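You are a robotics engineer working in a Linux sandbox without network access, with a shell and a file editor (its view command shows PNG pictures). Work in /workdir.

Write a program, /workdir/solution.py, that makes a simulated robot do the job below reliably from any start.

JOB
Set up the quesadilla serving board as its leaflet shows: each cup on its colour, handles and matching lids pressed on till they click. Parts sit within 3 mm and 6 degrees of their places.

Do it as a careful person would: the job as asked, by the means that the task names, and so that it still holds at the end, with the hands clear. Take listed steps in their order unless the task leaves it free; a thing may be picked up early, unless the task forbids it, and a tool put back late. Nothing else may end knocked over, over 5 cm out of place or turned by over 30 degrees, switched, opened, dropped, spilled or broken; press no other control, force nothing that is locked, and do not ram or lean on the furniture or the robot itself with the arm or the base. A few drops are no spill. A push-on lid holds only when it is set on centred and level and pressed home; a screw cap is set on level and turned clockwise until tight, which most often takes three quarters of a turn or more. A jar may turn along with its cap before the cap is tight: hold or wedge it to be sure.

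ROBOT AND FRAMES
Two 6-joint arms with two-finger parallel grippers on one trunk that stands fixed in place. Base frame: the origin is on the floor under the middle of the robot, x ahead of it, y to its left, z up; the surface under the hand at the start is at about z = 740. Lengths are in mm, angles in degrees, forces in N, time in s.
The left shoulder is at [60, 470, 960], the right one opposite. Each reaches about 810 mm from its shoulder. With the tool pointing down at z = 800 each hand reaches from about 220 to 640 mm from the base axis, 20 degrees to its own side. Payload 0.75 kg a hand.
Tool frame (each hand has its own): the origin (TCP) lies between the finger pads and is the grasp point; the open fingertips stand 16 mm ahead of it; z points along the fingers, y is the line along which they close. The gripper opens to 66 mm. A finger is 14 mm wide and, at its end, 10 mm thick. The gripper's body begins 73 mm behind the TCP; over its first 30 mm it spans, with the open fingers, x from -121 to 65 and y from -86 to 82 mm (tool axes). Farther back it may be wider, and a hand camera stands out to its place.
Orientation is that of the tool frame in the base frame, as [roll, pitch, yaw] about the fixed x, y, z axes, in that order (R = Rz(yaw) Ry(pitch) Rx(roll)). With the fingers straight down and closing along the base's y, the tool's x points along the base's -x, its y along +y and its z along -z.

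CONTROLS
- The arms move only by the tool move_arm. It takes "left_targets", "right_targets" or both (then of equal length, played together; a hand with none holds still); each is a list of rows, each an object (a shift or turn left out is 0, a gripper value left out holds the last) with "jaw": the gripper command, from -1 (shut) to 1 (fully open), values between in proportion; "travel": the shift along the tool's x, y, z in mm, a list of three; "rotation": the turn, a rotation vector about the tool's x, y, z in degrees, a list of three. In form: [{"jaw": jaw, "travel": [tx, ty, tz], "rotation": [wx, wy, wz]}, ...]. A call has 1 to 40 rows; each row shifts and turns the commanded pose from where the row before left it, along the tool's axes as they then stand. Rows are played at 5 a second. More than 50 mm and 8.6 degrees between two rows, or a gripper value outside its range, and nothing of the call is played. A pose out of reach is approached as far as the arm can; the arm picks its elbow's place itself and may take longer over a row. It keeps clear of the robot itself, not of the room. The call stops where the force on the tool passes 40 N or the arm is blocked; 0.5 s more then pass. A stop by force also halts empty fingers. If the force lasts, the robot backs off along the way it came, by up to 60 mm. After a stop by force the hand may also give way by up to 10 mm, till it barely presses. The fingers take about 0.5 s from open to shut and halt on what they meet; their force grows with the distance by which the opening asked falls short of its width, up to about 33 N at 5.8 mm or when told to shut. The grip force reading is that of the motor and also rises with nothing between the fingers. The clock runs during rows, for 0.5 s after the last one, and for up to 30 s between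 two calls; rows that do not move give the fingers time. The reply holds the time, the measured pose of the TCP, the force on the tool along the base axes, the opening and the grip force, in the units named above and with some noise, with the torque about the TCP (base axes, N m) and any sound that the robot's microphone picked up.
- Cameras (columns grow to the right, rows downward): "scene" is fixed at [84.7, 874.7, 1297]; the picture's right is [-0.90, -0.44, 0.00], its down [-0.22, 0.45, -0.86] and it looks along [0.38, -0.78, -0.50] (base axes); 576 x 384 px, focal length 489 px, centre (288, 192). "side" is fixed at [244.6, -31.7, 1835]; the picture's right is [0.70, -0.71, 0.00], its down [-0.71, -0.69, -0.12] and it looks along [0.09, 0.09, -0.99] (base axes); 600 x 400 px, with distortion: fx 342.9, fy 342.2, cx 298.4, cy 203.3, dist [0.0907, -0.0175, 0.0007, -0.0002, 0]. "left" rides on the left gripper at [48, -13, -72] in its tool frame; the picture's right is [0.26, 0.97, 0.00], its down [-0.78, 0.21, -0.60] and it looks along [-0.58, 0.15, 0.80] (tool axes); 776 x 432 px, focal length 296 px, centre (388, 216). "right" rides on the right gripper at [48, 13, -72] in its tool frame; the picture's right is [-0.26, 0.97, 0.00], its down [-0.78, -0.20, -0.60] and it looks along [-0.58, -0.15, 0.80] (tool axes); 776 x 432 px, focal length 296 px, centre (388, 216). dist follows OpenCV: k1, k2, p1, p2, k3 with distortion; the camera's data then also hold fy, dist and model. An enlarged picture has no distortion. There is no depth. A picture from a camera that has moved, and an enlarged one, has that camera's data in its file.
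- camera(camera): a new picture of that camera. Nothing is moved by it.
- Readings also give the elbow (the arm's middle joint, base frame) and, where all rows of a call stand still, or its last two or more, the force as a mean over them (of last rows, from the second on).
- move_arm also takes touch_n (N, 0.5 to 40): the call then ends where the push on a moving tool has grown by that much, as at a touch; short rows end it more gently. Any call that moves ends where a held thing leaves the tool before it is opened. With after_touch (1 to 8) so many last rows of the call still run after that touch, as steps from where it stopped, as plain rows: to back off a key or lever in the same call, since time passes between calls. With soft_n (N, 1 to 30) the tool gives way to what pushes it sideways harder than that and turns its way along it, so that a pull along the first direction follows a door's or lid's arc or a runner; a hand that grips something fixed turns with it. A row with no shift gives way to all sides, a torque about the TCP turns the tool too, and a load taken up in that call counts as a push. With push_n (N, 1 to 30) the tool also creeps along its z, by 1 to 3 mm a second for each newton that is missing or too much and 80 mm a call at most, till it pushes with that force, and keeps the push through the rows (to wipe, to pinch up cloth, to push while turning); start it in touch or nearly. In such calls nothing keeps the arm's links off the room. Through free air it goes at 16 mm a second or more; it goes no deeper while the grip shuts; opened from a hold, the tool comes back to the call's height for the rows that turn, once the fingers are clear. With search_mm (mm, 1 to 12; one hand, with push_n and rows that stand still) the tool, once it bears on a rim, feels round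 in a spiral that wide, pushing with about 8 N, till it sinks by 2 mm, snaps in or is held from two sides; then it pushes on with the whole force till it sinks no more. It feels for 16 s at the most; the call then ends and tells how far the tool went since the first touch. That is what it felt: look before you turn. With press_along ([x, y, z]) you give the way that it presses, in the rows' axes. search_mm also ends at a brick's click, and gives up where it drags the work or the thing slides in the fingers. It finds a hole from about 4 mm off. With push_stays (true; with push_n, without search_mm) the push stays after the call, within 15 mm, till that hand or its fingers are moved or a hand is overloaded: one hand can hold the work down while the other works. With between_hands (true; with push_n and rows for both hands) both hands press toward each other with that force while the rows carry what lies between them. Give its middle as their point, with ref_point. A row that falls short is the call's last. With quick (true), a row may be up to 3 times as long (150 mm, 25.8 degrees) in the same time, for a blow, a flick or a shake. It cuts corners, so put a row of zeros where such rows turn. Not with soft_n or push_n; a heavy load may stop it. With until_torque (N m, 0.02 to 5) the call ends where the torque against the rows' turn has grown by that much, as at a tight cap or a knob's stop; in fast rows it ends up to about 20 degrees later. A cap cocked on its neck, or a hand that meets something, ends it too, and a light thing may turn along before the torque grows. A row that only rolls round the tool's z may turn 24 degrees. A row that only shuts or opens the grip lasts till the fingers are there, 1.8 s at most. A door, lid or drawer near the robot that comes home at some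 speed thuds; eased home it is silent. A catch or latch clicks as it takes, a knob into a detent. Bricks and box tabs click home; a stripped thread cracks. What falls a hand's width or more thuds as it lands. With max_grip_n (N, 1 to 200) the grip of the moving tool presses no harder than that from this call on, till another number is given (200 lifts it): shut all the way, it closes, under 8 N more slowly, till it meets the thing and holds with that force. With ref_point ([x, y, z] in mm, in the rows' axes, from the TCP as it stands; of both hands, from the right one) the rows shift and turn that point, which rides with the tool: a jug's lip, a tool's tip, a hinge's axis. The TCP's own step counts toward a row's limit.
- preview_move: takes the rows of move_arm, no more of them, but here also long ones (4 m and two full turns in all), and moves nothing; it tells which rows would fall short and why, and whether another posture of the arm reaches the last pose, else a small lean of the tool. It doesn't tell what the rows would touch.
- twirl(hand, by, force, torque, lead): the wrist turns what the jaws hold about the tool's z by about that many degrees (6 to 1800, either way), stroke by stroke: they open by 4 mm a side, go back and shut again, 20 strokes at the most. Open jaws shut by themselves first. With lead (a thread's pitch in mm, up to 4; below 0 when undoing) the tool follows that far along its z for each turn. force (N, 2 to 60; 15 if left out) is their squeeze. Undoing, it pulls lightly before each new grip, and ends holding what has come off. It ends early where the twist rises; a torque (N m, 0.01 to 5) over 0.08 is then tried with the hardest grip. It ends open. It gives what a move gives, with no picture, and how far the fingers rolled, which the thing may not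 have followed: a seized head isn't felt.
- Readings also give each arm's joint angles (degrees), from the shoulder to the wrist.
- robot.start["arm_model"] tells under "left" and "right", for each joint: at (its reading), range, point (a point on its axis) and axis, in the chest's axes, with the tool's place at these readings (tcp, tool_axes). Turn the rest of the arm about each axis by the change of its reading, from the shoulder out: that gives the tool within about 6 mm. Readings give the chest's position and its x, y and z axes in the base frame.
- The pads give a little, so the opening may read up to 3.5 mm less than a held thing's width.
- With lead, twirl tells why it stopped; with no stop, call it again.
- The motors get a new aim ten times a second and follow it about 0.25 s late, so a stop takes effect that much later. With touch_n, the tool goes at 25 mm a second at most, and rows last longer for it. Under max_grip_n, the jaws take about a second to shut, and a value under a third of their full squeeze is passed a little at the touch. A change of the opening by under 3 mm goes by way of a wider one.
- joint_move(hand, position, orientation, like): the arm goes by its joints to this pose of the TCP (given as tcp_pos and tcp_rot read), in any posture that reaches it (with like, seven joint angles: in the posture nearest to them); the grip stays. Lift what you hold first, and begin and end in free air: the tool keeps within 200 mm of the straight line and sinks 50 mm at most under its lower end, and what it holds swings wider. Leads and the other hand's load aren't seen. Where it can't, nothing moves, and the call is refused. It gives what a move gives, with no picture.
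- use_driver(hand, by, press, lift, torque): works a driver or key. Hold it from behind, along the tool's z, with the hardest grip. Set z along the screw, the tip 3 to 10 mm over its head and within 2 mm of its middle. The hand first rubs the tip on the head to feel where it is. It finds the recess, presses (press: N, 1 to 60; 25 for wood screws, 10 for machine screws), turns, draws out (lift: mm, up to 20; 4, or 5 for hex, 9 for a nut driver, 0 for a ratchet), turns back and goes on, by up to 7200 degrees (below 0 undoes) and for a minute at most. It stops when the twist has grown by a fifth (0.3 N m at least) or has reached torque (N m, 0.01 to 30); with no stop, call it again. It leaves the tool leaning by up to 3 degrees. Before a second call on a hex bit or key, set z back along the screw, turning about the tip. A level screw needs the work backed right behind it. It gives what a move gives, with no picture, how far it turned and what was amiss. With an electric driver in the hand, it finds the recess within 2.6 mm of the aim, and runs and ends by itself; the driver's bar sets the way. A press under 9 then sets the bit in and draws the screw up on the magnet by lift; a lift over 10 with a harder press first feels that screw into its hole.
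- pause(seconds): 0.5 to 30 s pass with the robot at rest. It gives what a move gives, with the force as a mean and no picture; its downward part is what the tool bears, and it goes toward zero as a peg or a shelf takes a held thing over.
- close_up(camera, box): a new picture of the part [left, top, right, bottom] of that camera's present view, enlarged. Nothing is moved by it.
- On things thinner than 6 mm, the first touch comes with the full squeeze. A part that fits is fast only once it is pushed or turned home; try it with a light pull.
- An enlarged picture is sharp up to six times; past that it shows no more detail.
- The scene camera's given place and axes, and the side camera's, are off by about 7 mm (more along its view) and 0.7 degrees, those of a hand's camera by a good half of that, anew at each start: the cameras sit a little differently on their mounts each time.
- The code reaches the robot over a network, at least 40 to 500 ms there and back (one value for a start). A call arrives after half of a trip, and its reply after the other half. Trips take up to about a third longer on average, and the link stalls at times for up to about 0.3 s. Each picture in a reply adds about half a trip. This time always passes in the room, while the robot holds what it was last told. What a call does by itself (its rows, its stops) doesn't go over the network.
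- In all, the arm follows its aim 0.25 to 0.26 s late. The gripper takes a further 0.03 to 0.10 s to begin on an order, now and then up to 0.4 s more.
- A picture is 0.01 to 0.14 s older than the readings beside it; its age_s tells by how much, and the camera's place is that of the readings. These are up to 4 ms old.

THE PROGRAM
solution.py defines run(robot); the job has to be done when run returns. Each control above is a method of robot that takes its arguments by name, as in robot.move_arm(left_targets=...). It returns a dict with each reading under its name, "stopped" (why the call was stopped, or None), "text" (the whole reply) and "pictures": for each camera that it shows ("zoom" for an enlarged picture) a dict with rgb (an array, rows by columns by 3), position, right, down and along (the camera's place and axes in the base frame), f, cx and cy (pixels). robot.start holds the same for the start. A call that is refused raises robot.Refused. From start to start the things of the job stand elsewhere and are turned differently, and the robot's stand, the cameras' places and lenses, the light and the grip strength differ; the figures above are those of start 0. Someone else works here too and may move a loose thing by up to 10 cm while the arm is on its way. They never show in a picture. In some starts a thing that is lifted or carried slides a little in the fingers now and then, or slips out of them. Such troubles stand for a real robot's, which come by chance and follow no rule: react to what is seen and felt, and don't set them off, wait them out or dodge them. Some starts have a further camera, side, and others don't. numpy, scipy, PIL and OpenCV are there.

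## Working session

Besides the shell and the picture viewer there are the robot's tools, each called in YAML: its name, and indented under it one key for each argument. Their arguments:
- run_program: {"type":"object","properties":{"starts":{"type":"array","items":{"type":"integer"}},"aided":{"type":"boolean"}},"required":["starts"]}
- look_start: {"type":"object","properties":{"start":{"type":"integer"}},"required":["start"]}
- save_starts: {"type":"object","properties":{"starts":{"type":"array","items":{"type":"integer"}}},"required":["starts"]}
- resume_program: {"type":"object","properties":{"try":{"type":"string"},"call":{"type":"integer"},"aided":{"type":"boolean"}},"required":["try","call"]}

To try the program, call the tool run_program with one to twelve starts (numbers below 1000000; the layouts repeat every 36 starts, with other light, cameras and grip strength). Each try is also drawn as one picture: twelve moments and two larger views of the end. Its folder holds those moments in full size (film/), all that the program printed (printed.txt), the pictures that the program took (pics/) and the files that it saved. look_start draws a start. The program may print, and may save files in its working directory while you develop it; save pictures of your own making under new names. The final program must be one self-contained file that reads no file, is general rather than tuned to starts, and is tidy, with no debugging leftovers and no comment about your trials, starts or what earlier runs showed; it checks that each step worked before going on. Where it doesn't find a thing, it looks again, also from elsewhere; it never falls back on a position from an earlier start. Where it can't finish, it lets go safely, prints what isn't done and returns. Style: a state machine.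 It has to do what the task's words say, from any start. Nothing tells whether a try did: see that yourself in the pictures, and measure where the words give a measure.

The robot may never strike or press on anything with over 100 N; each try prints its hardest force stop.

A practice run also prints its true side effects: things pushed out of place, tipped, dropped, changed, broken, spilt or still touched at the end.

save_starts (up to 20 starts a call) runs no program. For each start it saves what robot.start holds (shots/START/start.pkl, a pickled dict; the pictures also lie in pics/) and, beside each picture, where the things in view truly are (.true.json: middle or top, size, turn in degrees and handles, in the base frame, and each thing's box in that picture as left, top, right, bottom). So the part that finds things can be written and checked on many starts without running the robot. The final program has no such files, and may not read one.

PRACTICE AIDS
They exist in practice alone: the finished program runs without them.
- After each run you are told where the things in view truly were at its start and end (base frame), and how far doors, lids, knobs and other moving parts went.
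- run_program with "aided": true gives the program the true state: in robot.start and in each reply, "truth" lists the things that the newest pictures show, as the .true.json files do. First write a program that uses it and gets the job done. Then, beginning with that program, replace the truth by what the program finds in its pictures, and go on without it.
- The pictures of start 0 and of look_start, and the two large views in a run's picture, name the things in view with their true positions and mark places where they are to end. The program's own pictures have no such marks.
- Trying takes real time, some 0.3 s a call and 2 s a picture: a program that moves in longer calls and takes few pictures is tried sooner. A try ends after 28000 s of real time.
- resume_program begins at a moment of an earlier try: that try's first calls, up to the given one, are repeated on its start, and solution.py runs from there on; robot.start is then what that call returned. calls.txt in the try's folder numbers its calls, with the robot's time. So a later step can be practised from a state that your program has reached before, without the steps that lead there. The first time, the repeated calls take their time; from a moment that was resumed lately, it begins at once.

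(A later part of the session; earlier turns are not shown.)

```bash
cd /workdir/dev; cat p3_seeing.py p4_arm.py
```

```text
# ---------------------------------------------------------------- finding things

class Plan:
    """A level grid over a part of the table, onto which views are laid."""

    def __init__(self, x0, x1, y0, y1, cell):
        self.cell, self.corner = cell, np.array([x0, y0], float)
        self.y, self.x = np.mgrid[y0:y1:cell, x0:x1:cell]

    def lay(self, view, image, z):
        """The image as it lies on the plane at height z, and where that plane is in sight."""
        points = np.stack([self.x, self.y, z + 0 * self.x], -1)
        pixels = view.project(points).astype(np.float32)
        ahead = (points - view.eye) @ view.frame[:3, 2] > 30
        free = cv2.remap(view.free, pixels, None, cv2.INTER_NEAREST, borderValue=0) * ahead
        return cv2.remap(image, pixels, None, cv2.INTER_LINEAR, borderMode=cv2.BORDER_REPLICATE), free.astype(np.float32)

    def correlate(self, maps, points, weights, yaw):
        """For each place of a turned pattern of points: the sum of the maps under them, with their weights."""
        cells = np.rint(apply(turn(2, yaw), points)[:, :2] / self.cell).astype(int)
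        half = np.abs(cells).max()
        total = 0
        for image, weight in zip(maps, weights):
            kernel = np.zeros((2 * half + 1, 2 * half + 1), np.float32)
            np.add.at(kernel, (cells[:, 1] + half, cells[:, 0] + half), weight)
            total = total + cv2.filter2D(image, -1, kernel, borderType=cv2.BORDER_CONSTANT)
        return total

    def peaks(self, scores, yaws, z, count, apart):
        """The best poses in a stack of score maps, one for each yaw."""
        scores = np.array(scores)
        best, found = scores.max(0), []
        for _ in range(count):
            row, column = np.unravel_index(best.argmax(), best.shape)
            x, y = self.x[row, column], self.y[row, column]
            found.append((float(best[row, column]), flat(x, y, z, yaws[scores[:, row, column].argmax()])))
            best[np.hypot(self.x - x, self.y - y) < apart] = -np.inf
        return found


def sweep_board(view, plan, yaws, marks):
    """Poses at which the board's marks match the slopes of brightness and redness in a view."""
    image, free = plan.lay(view, view.smooth(1.0), BOARD_Z - 2)
    image, free = cv2.GaussianBlur(image, (0, 0), 1.0), cv2.erode(free, np.ones((3, 3)))
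    maps = []
    for channel in (0, 1):
        slope = [cv2.Sobel(image[..., channel], -1, *order) / 8 for order in ((1, 0), (0, 1))]
        maps += [s / (np.hypot(*slope) + 0.05) * free for s in slope]
    scores = []
    for yaw in yaws:
        inward = apply(turn(2, yaw), marks[:, 6:9])
        weights = [inward[:, axis] * marks[:, 9 + channel] * marks[:, 12] for channel in (0, 1) for axis in (0, 1)]
        scores.append(plan.correlate(maps, marks[:, :3], weights, yaw) / marks[:, 12].sum())
    return plan.peaks(scores, yaws, BOARD_Z, 4, 20)


def about(frame, T, sigma):
    """Nudges of T that amount to nudges of another frame with the given standard deviations."""
    D = inv(frame) @ T
    R, p = D[:3, :3].T, D[:3, 3]
    swing = np.cross(np.eye(3), p).T * RAD
    return np.block([[R, R @ swing], [np.zeros((3, 3)), R]]) * np.asarray(sigma, float)


class Calibration:
    """What turns one arm's readings into true poses: joint offsets, a last small nudge, the camera's mount."""

    SPREAD = np.array([1.5, 1.5, 1.5, 2.5, 2.5, 2.5, 1.0, 1.0, 1.0, 0.3, 0.3, 0.3])

    def __init__(self, hand):
        self.hand, self.values, self.mount = hand, np.zeros(12), nominal_mount(hand)

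    def true(self, reading, values=None):
        values = self.values if values is None else values
        return nudge(forward(self.hand, inverse(self.hand, reading) + values[:6]), values[6:])

    def reading(self, true):
        return forward(self.hand, inverse(self.hand, true @ inv(nudge(np.eye(4), self.values[6:]))) - self.values[:6])

    def view(self, picture, hand_shape):
        reading = camera_frame(picture) @ inv(nominal_mount(self.hand))
        tool = self.true(reading)
        view = View(picture, tool @ self.mount, [(hand_shape, tool)])
        view.reading, view.tool = reading, tool
        return view

    def fit_mount(self, picture, opening):
        """Finds the camera's place on the hand from the fingers' outline."""
        nominal = nominal_mount(self.hand)
        fit = track([View(picture, nominal)], fingers(opening, True), np.eye(4), [4, 3, 4, 0.35, 0.35, 0.35])
        if fit.support > 0.65:
            self.mount = inv(fit.T) @ nominal
        return fit.support > 0.65


class Sighting:
    """The board's pose in a hand's tool frame, at a reading of that arm."""

    def __init__(self, calibration, view, fit):
        self.calibration, self.reading, self.board = calibration, view.reading, inv(view.tool) @ fit.T
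        noise = about(view.tool, fit.T, [0.4, 0.4, 0.4, 0.12, 0.12, 0.12])
        covariance = np.linalg.inv(fit.information + 1e-4 * np.eye(6)) + noise @ noise.T
        self.whiten = np.linalg.cholesky(np.linalg.inv(covariance)).T


def calibrate(calibrations, sightings, board):
    """Adjusts both arms and the board's place to all sightings; returns the board and each sighting's misfit."""
    def misfits(x):
        placed = flat(x[0], x[1], BOARD_Z, x[2])
        values = {c: x[3 + 12 * i:15 + 12 * i] for i, c in enumerate(calibrations)}
        return np.array([s.whiten @ offset(s.calibration.true(s.reading, values[s.calibration]) @ s.board, placed)
                         for s in sightings])

    spread = np.tile(Calibration.SPREAD, len(calibrations))
    start = np.concatenate([[board[0, 3], board[1, 3], yaw_of(board)]] + [c.values for c in calibrations])
    x = least_squares(lambda x: np.r_[misfits(x).ravel(), x[3:] / spread], start, xtol=1e-5, ftol=1e-5).x
    for i, calibration in enumerate(calibrations):
        calibration.values = x[3 + 12 * i:15 + 12 * i]
    return flat(x[0], x[1], BOARD_Z, x[2]), np.sqrt((misfits(x) ** 2).mean(1))


def ramp(value, zero, one):
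    return np.clip((value - zero) / (one - zero), 0, 1)


def colours(view):
    """How well each pixel fits each of the things' colours, judged against the table's colour in that view."""
    if not view.classes:
        features = view.smooth(0.8)
        laid, free = Plan(280, 720, -520, 480, 6.0).lay(view, features, TABLE_Z)
        sample = laid[free > 0]
        if len(sample) > 100:
            sample = sample[(sample[:, 2] > 0.09) & (np.abs(sample[:, 1] - 0.13) < 0.14)
                            & (sample[:, 0] > 0.8 * np.percentile(sample[:, 0], 85))]
        table = np.median(sample, 0) if len(sample) > 60 else np.array([1.9, 0.14, 0.2])
        light, red, yellow = (features[..., 0] / table[0]) ** 2, features[..., 1] - table[1], features[..., 2] - table[2]
        pale = ramp(yellow / table[2], -0.25, -0.55) * ramp(red, 0.08, 0.02) * ramp(red, -0.32, -0.24)
        classes = {
            "red": ramp(red, 0.3, 0.45) * ramp(yellow, 0.25, 0.1),
            "green": ramp(red, -0.14, -0.26) * ramp(yellow, -0.1, 0.02),
            "white": pale * ramp(light, 0.5, 0.75) * ramp(yellow, -0.42, -0.32),
            "grey": pale * ramp(light, 1.15, 0.95) * ramp(light, 0.2, 0.3) * ramp(red, -0.03, -0.09),
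            "black": ramp(light, 0.45, 0.3) * ramp(np.abs(red + 0.08), 0.2, 0.12) * ramp(yellow, 0.02, -0.06),
            "orange": ramp(yellow / table[2], 0.6, 1.5) * ramp(red, -0.12, -0.04) * ramp(light, 0.25, 0.45),
        }
        view.classes = {name: fits.astype(np.float16) for name, fits in classes.items()}
    return view.classes


def patch(x0, x1, y0, y1, step=4.0):
    return np.array([(x, y, 0) for x in np.arange(x0, x1 + 0.1, step) for y in np.arange(y0, y1 + 0.1, step)])


def bar(x0, x1, y):
    """Points along both sides of a part, from x0 to x1 on either end."""
    return np.array([(x * sx, y * sy, 0) for x in np.arange(x0, x1 + 0.1, 3) for sx in (1, -1) for sy in (1, -1)])


DISC = np.vstack([ring(6, 6), ring(13, 12), ring(20, 18)])
# For each sort of thing: the yaws to try, and level layers (height, points with its colour, points without).
PATTERNS = {
    "cup": ((0,), [(28, DISC, ring(35, 30))]),
    "lid": ((0,), [(9, DISC, ring(33, 30))]),
    "handle": (range(0, 180, 8), [(35, bar(0, 45, 2), np.vstack([bar(0, 45, 17), bar(60, 66, 2)]))]),
    "quesadilla": (range(0, 180, 8), [(50, bar(0, 20, 1.5), bar(0, 20, 13)), (40, bar(28, 38, 1.5), bar(28, 38, 13)),
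                                      (24, bar(44, 50, 1.5), bar(60, 66, 1.5))]),
    "rack": (range(0, 360, 6), [(18, np.vstack([patch(-66, 66, -92, -48), bar(66, 69, 0), bar(66, 69, 20)]),
                                 np.vstack([patch(-70, 70, -108, -104), patch(80, 84, -95, 45), patch(-84, -80, -95, 45),
                                            patch(-70, 70, 56, 60)]))]),
}


def mosaic(views, plan, colour, z):
    """How well the colour fits each cell of a level plane, by the views that see it best."""
    total, weight = 0, 1e-3
    for view in views:
        image, free = plan.lay(view, colours(view)[colour].astype(np.float32), z)
        height = view.eye[2] - z
        distance = np.sqrt((plan.x - view.eye[0]) ** 2 + (plan.y - view.eye[1]) ** 2 + height ** 2)
        quality = free * (height / distance) ** 4 * (300 / distance) ** 2
        total, weight = total + image * quality, weight + quality
    return (total / weight).astype(np.float32)


def sweep_colour(views, plan, kind, count, floor=TABLE_Z):
    """The poses at which a thing's colour pattern fits best, with their scores."""
    yaws, layers = PATTERNS[kind.name]
    scores = 0
    for z, inside, outside in layers:
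        image = mosaic(views, plan, kind.colour, floor + z)
        weights = np.r_[np.full(len(inside), 1 / len(inside)), np.full(len(outside), -1 / len(outside))] / len(layers)
        scores = scores + np.array([plan.correlate([image], np.vstack([inside, outside]), [weights], yaw) for yaw in yaws])
    return plan.peaks(scores, yaws, floor, count, 20)


ARCH = np.insert(ring(1, 80)[2:39, :2], 1, 0, axis=1)


def filling(view, T, facing):
    """The points along the filling of a quesadilla at T that face the camera by more than a given cosine."""
    points = apply(T, ARCH * (51.6, 0, 50.3))
    return points[(unit(view.eye - points) * (ARCH @ T[:3, :3].T)).sum(1) > facing]


def stripe(views, T, blockers):
    """For each seen point along the filling of a quesadilla at T: how clearly it is yellower than the tortillas."""
    found = []
    for view in views:
        points = filling(view, T, 0.25)
        seen = points[view.sees(points, blockers)]
        if len(seen):
            yellow = view.sample(view.project(seen + np.multiply.outer([-6.8, -2, 0, 2, 6.8], T[:3, 1])[:, None]))[..., 2]
            found += list(ramp(yellow[1:4].max(0) - yellow[[0, 4]].max(0), 0.03, 0.12))
    return found


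def likeness(a, b, T):
    """How alike two views from a hand show the specks in the filling of a quesadilla, held at T in the first."""
    mask = cv2.polylines(np.zeros_like(a.free), [a.project(filling(a, T, 0.45)).astype(np.int32)], False, 1, 15)
    mask *= cv2.erode(a.free, np.ones((21, 21)), borderValue=0)
    A, B = (np.ascontiguousarray(view.smooth(1.0)[..., 0]) for view in (a, b))
    specks = cv2.goodFeaturesToTrack(A, 10, 0.08, 9, mask=mask, blockSize=7)
    if specks is None:
        return 1.0
    return np.median([cv2.matchTemplate(B[y - 9:y + 10, x - 9:x + 10], A[y - 7:y + 8, x - 7:x + 8], cv2.TM_CCOEFF_NORMED).max()
                      for x, y in specks.reshape(-1, 2).astype(int)])


def best_views(views, shape, T, count, blockers=()):
    """The views that show most of a shape, most closely and from above."""
    points = apply(T, shape.corners[::max(1, len(shape.corners) // 24)])

    def worth(view):
        ray = view.eye - points.mean(0)
        return view.sees(points, blockers).mean() ** 3 * (ray[2] / norm(ray)) / max(norm(ray), 150)
    ranked = sorted(((worth(view), i) for i, view in enumerate(views)), reverse=True)[:count]
    return [views[i] for value, i in ranked if value > 0.25 * ranked[0][0] and value > 1e-4]


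# ---------------------------------------------------------------- moving an arm

LIMITS = np.array([[-100, -110, 18.5, -150, 12, -170], [100, -13, 160, 150, 120, 170]], float)
WIDE_OPEN = 66.0
CLEAR_Z = 848.0


class Trouble(Exception):
    """A step did not go as it should."""


def within_limits(q, slack=0.0):
    return bool((q > LIMITS[0] - slack).all() and (q < LIMITS[1] + slack).all())


def can_reach(hand, T, slack=0.0):
    return norm(wrist(hand, T)) < REACH + slack and within_limits(inverse(hand, T), slack)


def drawn_in(hand, T, spare=0.0):
    """The pose, drawn level toward the shoulder as far as is needed to reach it."""
    w = wrist(hand, T)
    room = np.sqrt(max((REACH - spare) ** 2 - w[2] ** 2, 1.0))
    return shift(*(w[:2] * min(0.0, room / norm(w[:2]) - 1))) @ T


def heading(hand, point):
    way = np.asarray(point, float) - SHOULDER[hand]
    return np.arctan2(way[1], way[0]) / RAD


def parked(hand):
    point = (340, 500 * SIDE[hand], 1030)
    return flat(*point, heading(hand, point)) @ pose(DOWN)


def peering(hand, point, distance, yaw=0.0, lean=0.0):
    """A pose from which the hand's camera sees a point, clear of the fingers. The line of sight is turned
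    by yaw from the arm's heading and leans by lean, and also outward as far as the arm needs."""
    sight = turn(2, yaw) @ turn(1, -lean) @ pose(DOWN) @ shift(z=-distance) @ turn(1, 14) @ shift(*-nominal_mount(hand)[:3, 3])
    for outward in range(0, 60, 3):
        T = flat(*point, heading(hand, point)) @ turn(1, -outward) @ sight
        if can_reach(hand, T):
            return T
    return None


def line(A, B, step, twist=0.0):
    """Poses from after A up to B. The twist is the part of the turn that is made about the upright."""
    rest = rotvec(inv(A) @ turn(2, -twist) @ B)
    count = int(max(1, np.ceil(max(norm(B[:3, 3] - A[:3, 3]) / step, (abs(twist) + norm(rest)) / (0.2 * step)))))
    return [pose(turn(2, twist * t)[:3, :3] @ A[:3, :3] @ rot(rest * t), A[:3, 3] + t * (B[:3, 3] - A[:3, 3]))
            for t in np.arange(1, count + 1) / count]


def swing(hand, A, B, step):
    """A way from A to B that keeps a held part upright, or else one on which all joints turn evenly."""
    qa, qb = inverse(hand, A), inverse(hand, B)
    near = (qb[0] - qa[0]) - (qb[5] - qa[5])
    D = B[:3, :3] @ A[:3, :3].T
    twist = np.arctan2(D[1, 0] - D[0, 1], D[0, 0] + D[1, 1]) / RAD
    twist += 360 * round((near - twist) / 360)
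    way = [drawn_in(hand, T, -4.0) for T in line(A, B, step, twist)]
    joints = np.array([qa] + [inverse(hand, T) for T in way])
    if within_limits(joints, 3.5) and np.abs(np.diff(joints, axis=0)).max() < 30:
        return way
    return [forward(hand, q) for q in np.linspace(qa, qb, len(way) + 2)[1:]]


class Arm:
    """One arm. Poses given to it are true ones. Its joints stick, so each is commanded ahead of where it
    is to come to rest, by a lead that depends on the way it moves; a trim takes up the rest."""

    LEADS = np.array([[-0.15, 0.0, -0.7, -0.15, -0.25, -0.2], [0.15, -0.35, -0.05, 0.2, 0.25, 0.2]])
    SLACK = np.array([[0.08, 0.5, 0.25, 0.15, 0.15, 0.15], [0.08, 0.12, 0.25, 0.15, 0.15, 0.15]])
    EASY = np.array([0, -0.9, -0.5, 0, 0, 0])
    located = True

    def __init__(self, robot, hand):
        self.robot, self.hand, self.calibration = robot, hand, Calibration(hand)
        self.rising, self.lifting_lead = np.ones(6, bool), -2.3
        self.bias, self.load, self.sounds = np.zeros(3), None, []
        self.take(robot.start)
        self.lose_command()

    def take(self, reply):
        self.reply, self.opening = reply, reply[self.hand + "_opening"]
        turned = Rotation.from_euler("xyz", reply[self.hand + "_tcp_rot"], degrees=True).as_matrix()
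        self.reading = pose(turned, reply[self.hand + "_tcp_pos"] + self.bias)
        self.hear(reply)

    def hear(self, reply):
        heard = " ".join(re.findall("^heard.*", reply["text"], re.MULTILINE))
        self.sounds += [(sound, self.reading) for sound in re.findall("snap|click|pop", heard)]

    def clicked(self):
        """Whether the last sound was that of something going home."""
        return bool(self.sounds) and self.sounds[-1][0] != "pop"

    def lose_command(self, lag=0.0):
        """A push or a stop of either arm sets the commanded pose anew, to about the measured one."""
        self.command = forward(self.hand, inverse(self.hand, self.reading) + lag)
        self.trim, self.anchored = np.zeros(3), False

    @property
    def tool(self):
        return self.calibration.true(self.reading)

    T = tool

    def look(self):
        reply = self.robot.camera(camera=self.hand)
        self.picture = reply["pictures"][self.hand]
        self.hear(reply)
        view = self.calibration.view(self.picture, fingers(round(self.opening)))
        self.bias = self.bias + np.clip(0.2 * (view.reading - self.reading)[:3, 3], -0.05, 0.05)
        self.reading = view.reading
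        return view

    def play(self, rows, **options):
        """Plays rows; returns why they were cut short, if they were."""
        for first in range(0, len(rows), 40):
            self.take(self.robot.move_arm(**{self.hand + "_targets": rows[first:first + 40]}, **options))
            stopped = self.reply["stopped"] or ("out of reach" if "out of reach" in self.reply["text"] else None)
            if stopped or "push_n" in options or "touch_n" in options:
                self.lose_command(self.EASY * bool(self.reply["stopped"]))
                return stopped
        return None

    def rows_to(self, command):
        rows = []
        for T in line(self.command, command, 42.0):
            step, self.command = offset(self.command, T), T
            rows.append({"travel": step[:3].tolist(), "rotation": step[3:].tolist()})
        return rows

    def follow(self, poses, rest=1, jaws=None, learn=True, **options):
        """Moves through the poses, one in each row."""
        q, rows = inverse(self.hand, self.reading), []
        first = q[1]
        for T in poses:
            aim = self.calibration.reading(T)
            target = inverse(self.hand, aim)
            self.rising = target - q > np.where(self.rising, -self.SLACK[0], self.SLACK[1])
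            q = np.where((target > q) == self.rising, target, q)
            lead = np.where(self.rising, self.LEADS[1], self.LEADS[0])
            lever = norm(wrist(self.hand, aim)[:2]) / 500
            lead[1] += 0.0 if self.rising[1] else self.lifting_lead * lever
            rows += self.rows_to(shift(*self.trim) @ forward(self.hand, target + lead))
        if jaws is not None:
            rows[0]["jaw"] = jaw_value(jaws)
        stopped = self.play(rows + [{}] * rest, **options)
        if stopped or norm((aim - self.reading)[:3, 3]) > 35:
            raise Trouble(f"the {self.hand} arm did not get there: {stopped or 'it is held back'}")
        reached = inverse(self.hand, self.reading)
        if learn and not self.rising[1]:
            self.lifting_lead += 0.4 * np.clip(target[1] - reached[1], -1, 1) * (reached[1] < first - 0.5)
            learn, reached[1] = reached[1] > first - 2, target[1]
        if learn:
            self.trim = np.clip(self.trim + 0.6 * (aim - forward(self.hand, reached))[:3, 3], -12, 12)

    def move(self, T, step, **options):
        self.follow(line(self.tool, T, step), **options)

    def settle(self, T, within):
        """Comes down to a pose, and corrects itself till it is that near to it, without rising again."""
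        sunk = 0.0
        for _ in range(6):
            self.move(shift(z=sunk) @ T, 2.5)
            too_high = (self.tool - T)[2, 3]
            if apart(self.tool, T) < within and too_high < within + 0.7 or abs(too_high) > 4.5 or self.clicked():
                break
            self.trim[2] += 0.4 * max(0.0, sunk - too_high)
            sunk = min(sunk, too_high)

    def lift(self, height):
        """Goes straight up, gently at first."""
        A = self.tool
        self.move(shift(z=8) @ A, 3, learn=False)
        self.trim[:2] += 0.7 * np.clip((A - self.tool)[:2, 3], -5, 5)
        self.follow(line(shift(z=8) @ A, shift(z=18) @ A, 5) + line(shift(z=18) @ A, shift(z=height) @ A, 10), learn=self.anchored)

    def press(self, force, **options):
        """Pushes straight down; tells whether a click was heard."""
        if not self.rising[1]:
            self.play(self.easing())
        down = -UP @ self.tool[:3, :3]
        if not self.play([{}] * (3 if options else 8), push_n=force, press_along=down.tolist(), **options) and force > 5:
            self.play([{"travel": (1.5 * down).tolist()}] * 5, touch_n=0.5)
        return self.clicked()

    def holds(self, kind):
        return max(kind.width - 6, 1.5) < self.opening < kind.width + 2.5

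    def travel(self, T, jaws=None):
        """Goes to a pose, over all that stands on the table."""
        points = np.vstack([FINGER_WEDGE] + [solid.corners for solid in HAND_BODY]
                           + ([apply(self.load.local, self.load.kind.shape.corners)] if self.load else []))

        def raised(P):
            return drawn_in(self.hand, shift(z=max(0.0, CLEAR_Z - apply(P, points)[:, 2].min())) @ P, -4.0)

        A, step = self.tool, 30.0 if self.load else 40.0
        up, over = raised(A), raised(T)
        if not self.anchored:
            self.follow(line(A, up, step), learn=False)
            self.anchor()
            A = up = self.tool
        across = [raised(P) for P in swing(self.hand, up, over, step)]
        self.follow(line(A, up, step) + across + [over] + line(over, T, 0.7 * step), rest=2, jaws=jaws)

    def anchor(self):
        """Makes the commanded pose known again."""
        self.command = drawn_in(self.hand, self.command, 3.0)
        angles = Rotation.from_matrix(self.command[:3, :3]).as_euler("xyz", degrees=True)
        self.take(self.robot.joint_move(hand=self.hand, position=self.command[:3, 3].tolist(), orientation=angles.tolist(),
                                        like=list(self.reply[self.hand + "_joint angles"])))
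        self.trim, self.anchored = np.zeros(3), True

    def easing(self):
        """Rows that take the strain off the joints, so that the hand doesn't spring."""
        self.rising[1] = True
        return self.rows_to(forward(self.hand, inverse(self.hand, self.reading) + self.EASY))

    def set_jaws(self, opening, **options):
        """A stop by force halts the jaws too, and then they are told again."""
        for _ in range(3):
            if not self.play(self.easing() + [{"jaw": jaw_value(opening)}, {}], **options):
                break


def jaw_value(opening):
    return float(np.clip(2 * opening / WIDE_OPEN - 1, -1, 1))
```

```bash
cd /workdir/dev; cat p5_plan.py p6_world.py
```

```text
# ---------------------------------------------------------------- planning grips

class Room:
    """The things as obstacles for the hand. The fingers may nudge a part aside by the give."""

    def __init__(self, things, give):
        self.give = give
        self.cloud = np.vstack([apply(thing.T, thing.kind.shape.skin) for thing in things])
        self.slabs = [(thing.kind.shape.solids[0], inv(thing.T)) for thing in things if thing.kind in (BOARD, RACK)]

    def gap(self, solids, points, corners, give=0.0):
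        gaps = [solid.depth(points).min(initial=99.0) + give for solid in solids] + [corners[:, 2].min() - TABLE_Z]
        return min(gaps + [slab_.depth(apply(back, corners)).min() for slab_, back in self.slabs])

    def crowding(self, T, opening):
        """A cost for how near the fingers and the hand's body come to things."""
        points = apply(inv(T), self.cloud[np.linalg.norm(self.cloud - T[:3, 3], axis=1) < 190])
        mirrored = np.c_[points[:, 0], np.abs(points[:, 1]) - opening / 2, points[:, 2]]
        finger = self.gap(FINGER, mirrored[np.abs(points[:, 0]) < 45], apply(T, fingers(round(opening)).corners), self.give)
        corners = apply(T, np.vstack([solid.corners for solid in HAND_BODY]))
        body = self.gap(HAND_BODY, points[points[:, 2] < -45], corners)
        if finger < 0.5 or body < 3:
            return np.inf
        at_leaflet = (corners[:, 0] - 0.3 * (corners[:, 2] - TABLE_Z)).max() - 700
        return (6 * ramp(finger, 6, 0) ** 2 + 6 * ramp(body, 16, 2) ** 2 + 8 * ramp(at_leaflet, 0, 50) ** 2
                + 3 * ramp(corners[:, 2].min(), 785, 755))


Grip = collections.namedtuple("Grip", "cost pose opening")
Carry = collections.namedtuple("Carry", "cost hand lean grip held")
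NO_GRIP, NO_CARRY = Grip(np.inf, None, None), Carry(np.inf, None, None, None, None)
PADS = shift(*FINGERTIP - (0, 0, 7))


def grip_on(kind, lean, twist=0.0):
    """A way to grip a part, with the tool's pose in the part's frame. The tool leans about the line along
    which the jaws close. If it is also twisted about the upright, the closing jaws turn the part that much."""
    G = flat(0, 0, kind.grip_z, twist) @ turn(1, -lean) @ pose(DOWN) @ inv(PADS)
    return Grip(2.0 * bool(twist) + (twist / 18) ** 2, G, kind.width + kind.spare + 0.6 * abs(twist))


def grips_on(kind, lean, twists):
    """The ways to take a part. A quesadilla that stands between others leaves room for a narrow opening only."""
    grips = [grip_on(kind, lean, twist) for twist in twists]
    return grips + [Grip(1.0, grips[0].pose, letting_go(kind, None).opening)] * (kind is QUESADILLA)


def clamped(held, G):
    """A part's pose in the hand for a grip G. From the planned grip it can only slide in the plane of the pads."""
    return inv(nudge(held, offset(held, G) * (1, 0, 1, 0, 1, 0)))


def letting_go(kind, held):
    return Grip(0.0, held, kind.width + kind.spare * {"cup": 1.0, "spoon": 1.0, "quesadilla": 0.45}.get(kind.name, 0.6))


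def looking(hand, kind, T, near):
    """Where the tool halts to look at what it is to grip at pose T. From far it sees both ends of a quesadilla."""
    up, back, aside = (14, 18, 0) if near else (20, 50, 30 * (kind is QUESADILLA))
    return drawn_in(hand, shift(z=up) @ T @ shift(x=aside, z=-back))


def strain(hand, T, slack=0.0):
    """A cost for how near to its limits the arm comes at a pose and while lifting from it."""
    if not (can_reach(hand, T, slack) and can_reach(hand, shift(z=45) @ T, slack)
            and within_limits(inverse(hand, drawn_in(hand, shift(z=105) @ T)), 3.0 + slack)):
        return np.inf
    q = inverse(hand, T)
    return (3 * ramp(norm(wrist(hand, T)), 540, REACH) ** 2 + 2 * ramp(q[1], -19, -13) ** 2
            + (q[3] / 110) ** 4 + ramp(q[4], 40, 12) + (q[5] / 150) ** 4)


def stance(room, hand, kind, T, grips, leaving, slack=0.0):
    """The cheapest of the grips on a part that is at a pose; the part's symmetry adds more of them."""
    options = [Grip(cost + strain(hand, T @ turn(2, yaw) @ G, slack), turn(2, yaw) @ G, opening)
               for cost, G, opening in grips for yaw in kind.turns]
    best = NO_GRIP
    for cost, G, opening in sorted(options, key=lambda option: option.cost):
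        if cost >= best.cost:
            break
        cost += room.crowding(shift(z=-1.0 * leaving) @ T @ G, opening)
        if cost < best.cost and not leaving:
            cost += 0.5 * sum(room.crowding(looking(hand, kind, T @ G, near), WIDE_OPEN) for near in (True, False))
        if cost < best.cost:
            best = Grip(cost, G, opening)
    return best


def plan_carry(room, source, seat, twists=(0,), limit=np.inf):
    """The cheapest way for one hand to take a part from a pose to a seat. Ways that were tried before cost more."""
    best, kind = NO_CARRY, seat.kind
    for lean, hand in itertools.product(kind.leans, HANDS):
        cost = (lean / 25) ** 2 + sum(1.5 for way in seat.attempts[1:] if way.hand == hand and abs(way.lean - lean) < 12)
        held = grip_on(kind, lean).pose
        if cost < min(best.cost, limit):
            cost += stance(room, hand, kind, seat.T, [letting_go(kind, held)], True).cost
        if cost < min(best.cost, limit):
            grip = stance(room, hand, kind, source, grips_on(kind, lean, twists), False)
            if cost + grip.cost < min(best.cost, limit):
                held = min((turn(2, yaw) @ held for yaw in kind.turns), key=lambda G: norm(offset(G, grip.pose)[3:]))
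                best = Carry(cost + grip.cost, hand, lean, grip, held)
    return best


def twists_of(world, part):
    """How far a part can be turned where it stands."""
    if part.carrier or part.kind.round:
        return (0,)
    return [0] + [twist for twist in (12, -12, 24, -24, 36, -36, 48, -48) if world.is_free(part, part.T @ turn(2, twist))]


def plan_move(world, parts, goal, stops, give):
    """Which of the parts to take, how, and where to: to the goal, or first to a stop from which it can be passed on."""
    best, cost, detour = (None, None, None), np.inf, 3 if goal.kind is SPOON else 5
    rooms = {part: Room(world.things(part), give) for part in parts}
    for part in parts:
        carry = plan_carry(rooms[part], part.T, goal, twists_of(world, part), cost)
        if carry.cost < cost:
            best, cost = (part, carry, goal), carry.cost
    for part in (part for part in parts if part.carrier is not world.board or cost == np.inf):
        for stop in stops if cost > detour + 4 else ():
            onward = plan_carry(rooms[part], stop.T, goal, limit=cost - detour)
            if onward.hand:
                carry = plan_carry(rooms[part], part.T, stop, twists_of(world, part), cost - detour - onward.cost)
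                if carry.hand:
                    best, cost = (part, carry, stop), carry.cost + onward.cost + detour
    return best


# ---------------------------------------------------------------- what is known of the table

FOUND = 0.45
# How far each sort of part may be off after it has been put down: shifts and turns along its own axes.
PLAY = {"handle": (0.8, 0.8, 0.5, 0, 0, 1), "divider": (0.8, 0.8, 1.5, 0, 0, 1.5), "cup": (2.5, 2.5, 3, 7, 7, 0),
        "lid": (1.5, 1.5, 0.5, 0, 0, 0), "spoon": (0.5, 0.5, 0.5, 2, 2, 6), "quesadilla": (3, 3, 0.5, 1, 0, 2.5)}


def upright(T, z):
    return flat(T[0, 3], T[1, 3], z, yaw_of(T))


class World:
    """The board, the rack and the parts, as far as they have been found."""

    def __init__(self):
        self.board, self.rack = Thing(BOARD), Thing(RACK)
        self.parts = [Thing(kind, local, self.rack) for kind, local in RACK_SEATS]
        self.parts += [Thing(kind) for step in LEAFLET_STEPS for kind, _ in step if kind.colour]
        self.board_yaw, self.mistaken = 0.0, []

    def things(self, *left_out):
        return [thing for thing in [self.board, self.rack] + self.parts if thing.located and thing not in left_out]

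    def missing(self):
        return [thing for thing in [self.board, self.rack] + self.parts if thing.local is None]

    def riders(self, thing):
        return [part for part in self.parts if part.carrier is thing]

    def shape(self, thing):
        """A thing's shape, together with all that stands in it."""
        return Group([(thing.kind.shape, np.eye(4))] + [(part.kind.shape, part.local) for part in self.riders(thing)])

    def blockers(self, thing, T):
        return [(other.kind.shape, other.T) for other in self.things(thing, *self.riders(thing)) if apart(other.T, T) < 260]

    def fit(self, views, thing, T, sigma):
        """Fits a thing. A quesadilla's outline hardly shows against the table, so its filling counts as much."""
        blockers = self.blockers(thing, T)
        fit = track(views, self.shape(thing), T, sigma, blockers)
        yellow = stripe(views, fit.T, blockers) if thing.kind is QUESADILLA else []
        if len(yellow) > 5:
            fit.support = (fit.support + np.mean(yellow)) / 2
        return fit

    def fit_standing(self, views, thing, T, shifted, turned):
        """Fits a thing that stands on the table, allowing for what the calibration leaves."""
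        vague = thing.kind is QUESADILLA
        T = upright(T, BOARD_Z if thing is self.board else TABLE_Z + 2 * vague)
        own = np.diag([shifted * (1 + 0.8 * vague), shifted, 0.8 * vague, 0, 0, 0 if thing.kind.round else turned])
        spread = np.hstack([own, about(views[-1].tool, T, [0, 0, 1.0, 0.2, 0.2, 0])])
        return self.fit(views, thing, T, spread[:, spread.any(0)])

    def candidates(self, views, plan, thing):
        if thing is self.board:
            outline = BOARD.shape.marks[BOARD.shape.marks[:, 12] == 0.5]
            yaws = self.board_yaw + np.arange(-45, 46, 3)
            return [(1.0, T) for view in views for _, T in sweep_board(view, plan, yaws, outline)]
        wanted = sum(other.kind is thing.kind for other in self.parts)
        return sweep_colour(views, plan, thing.kind, 4 * wanted + 5) if thing.kind.colour else []

    def spot(self, views, plan, thing):
        """The likeliest poses of a thing in the views, each with its merit, best first."""
        found = []
        for score, T in self.candidates(views, plan, thing):
            near = best_views(views, self.shape(thing), T, 2) if score > 0.15 and self.is_free(thing, T) else []
            fits = [self.fit_standing([view], thing, T, 5, 5) for view in near]
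            fits = [fit for fit in fits if fit.seen > 15]
            if fits:
                agreed = len(fits) == 2 and apart(fits[0].T, fits[1].T) < 8
                merit = np.mean([fit.support * min(1.0, 0.4 + fit.share) for fit in fits])
                merit *= min(1.0, 0.5 + score) * (1.0 if agreed else 0.8)
                doubted = any(kind is thing.kind and apart(place, T) < 25 for kind, place in self.mistaken)
                found.append((merit - 0.15 * doubted, fits[0].T))
        return sorted(found, key=lambda item: -item[0])

    def reseat(self, views, part):
        """Looks for a part in the seats where it was last, or was about to be; tells whether it is in one."""
        for seat in part.haunts:
            if seat.located and self.is_free(part, seat.T, seat.carrier):
                fit = self.fit(views, part, seat.T, 1.5 * np.array(PLAY[part.kind.name]))
                if fit.seen > 20 and fit.support > FOUND + 0.05:
                    part.put(fit.T, seat.carrier)
                    return True
        return False

    def find(self, views, plan, enough):
        """Looks for all missing things in the views. Returns places that are worth a closer look."""
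        hints, spotted = [], {}
        for thing in self.missing():
            if self.reseat(views, thing):
                continue
            if thing.kind not in spotted:
                spotted[thing.kind] = self.spot(views, plan, thing)
            free = [(merit, T) for merit, T in spotted[thing.kind] if self.is_free(thing, T)]
            if free and free[0][0] > enough:
                thing.put(free[0][1])
            else:
                hints += [T[:3, 3] for merit, T in free[:2] if merit > 0.28]
        return hints

    def is_free(self, thing, T, *left_out):
        """Whether a thing at this pose would keep clear of the known ones."""
        corners = thing.kind.shape.corners
        core = apply(T, np.vstack([scale * corners + (1 - scale) * corners.mean(0) for scale in (0.2, 0.6)]))
        return not any(solid.depth(apply(inv(other.T), core)).min() < 0
                       for other in self.things(thing, *self.riders(thing), *left_out) for solid in other.kind.shape.solids)
```

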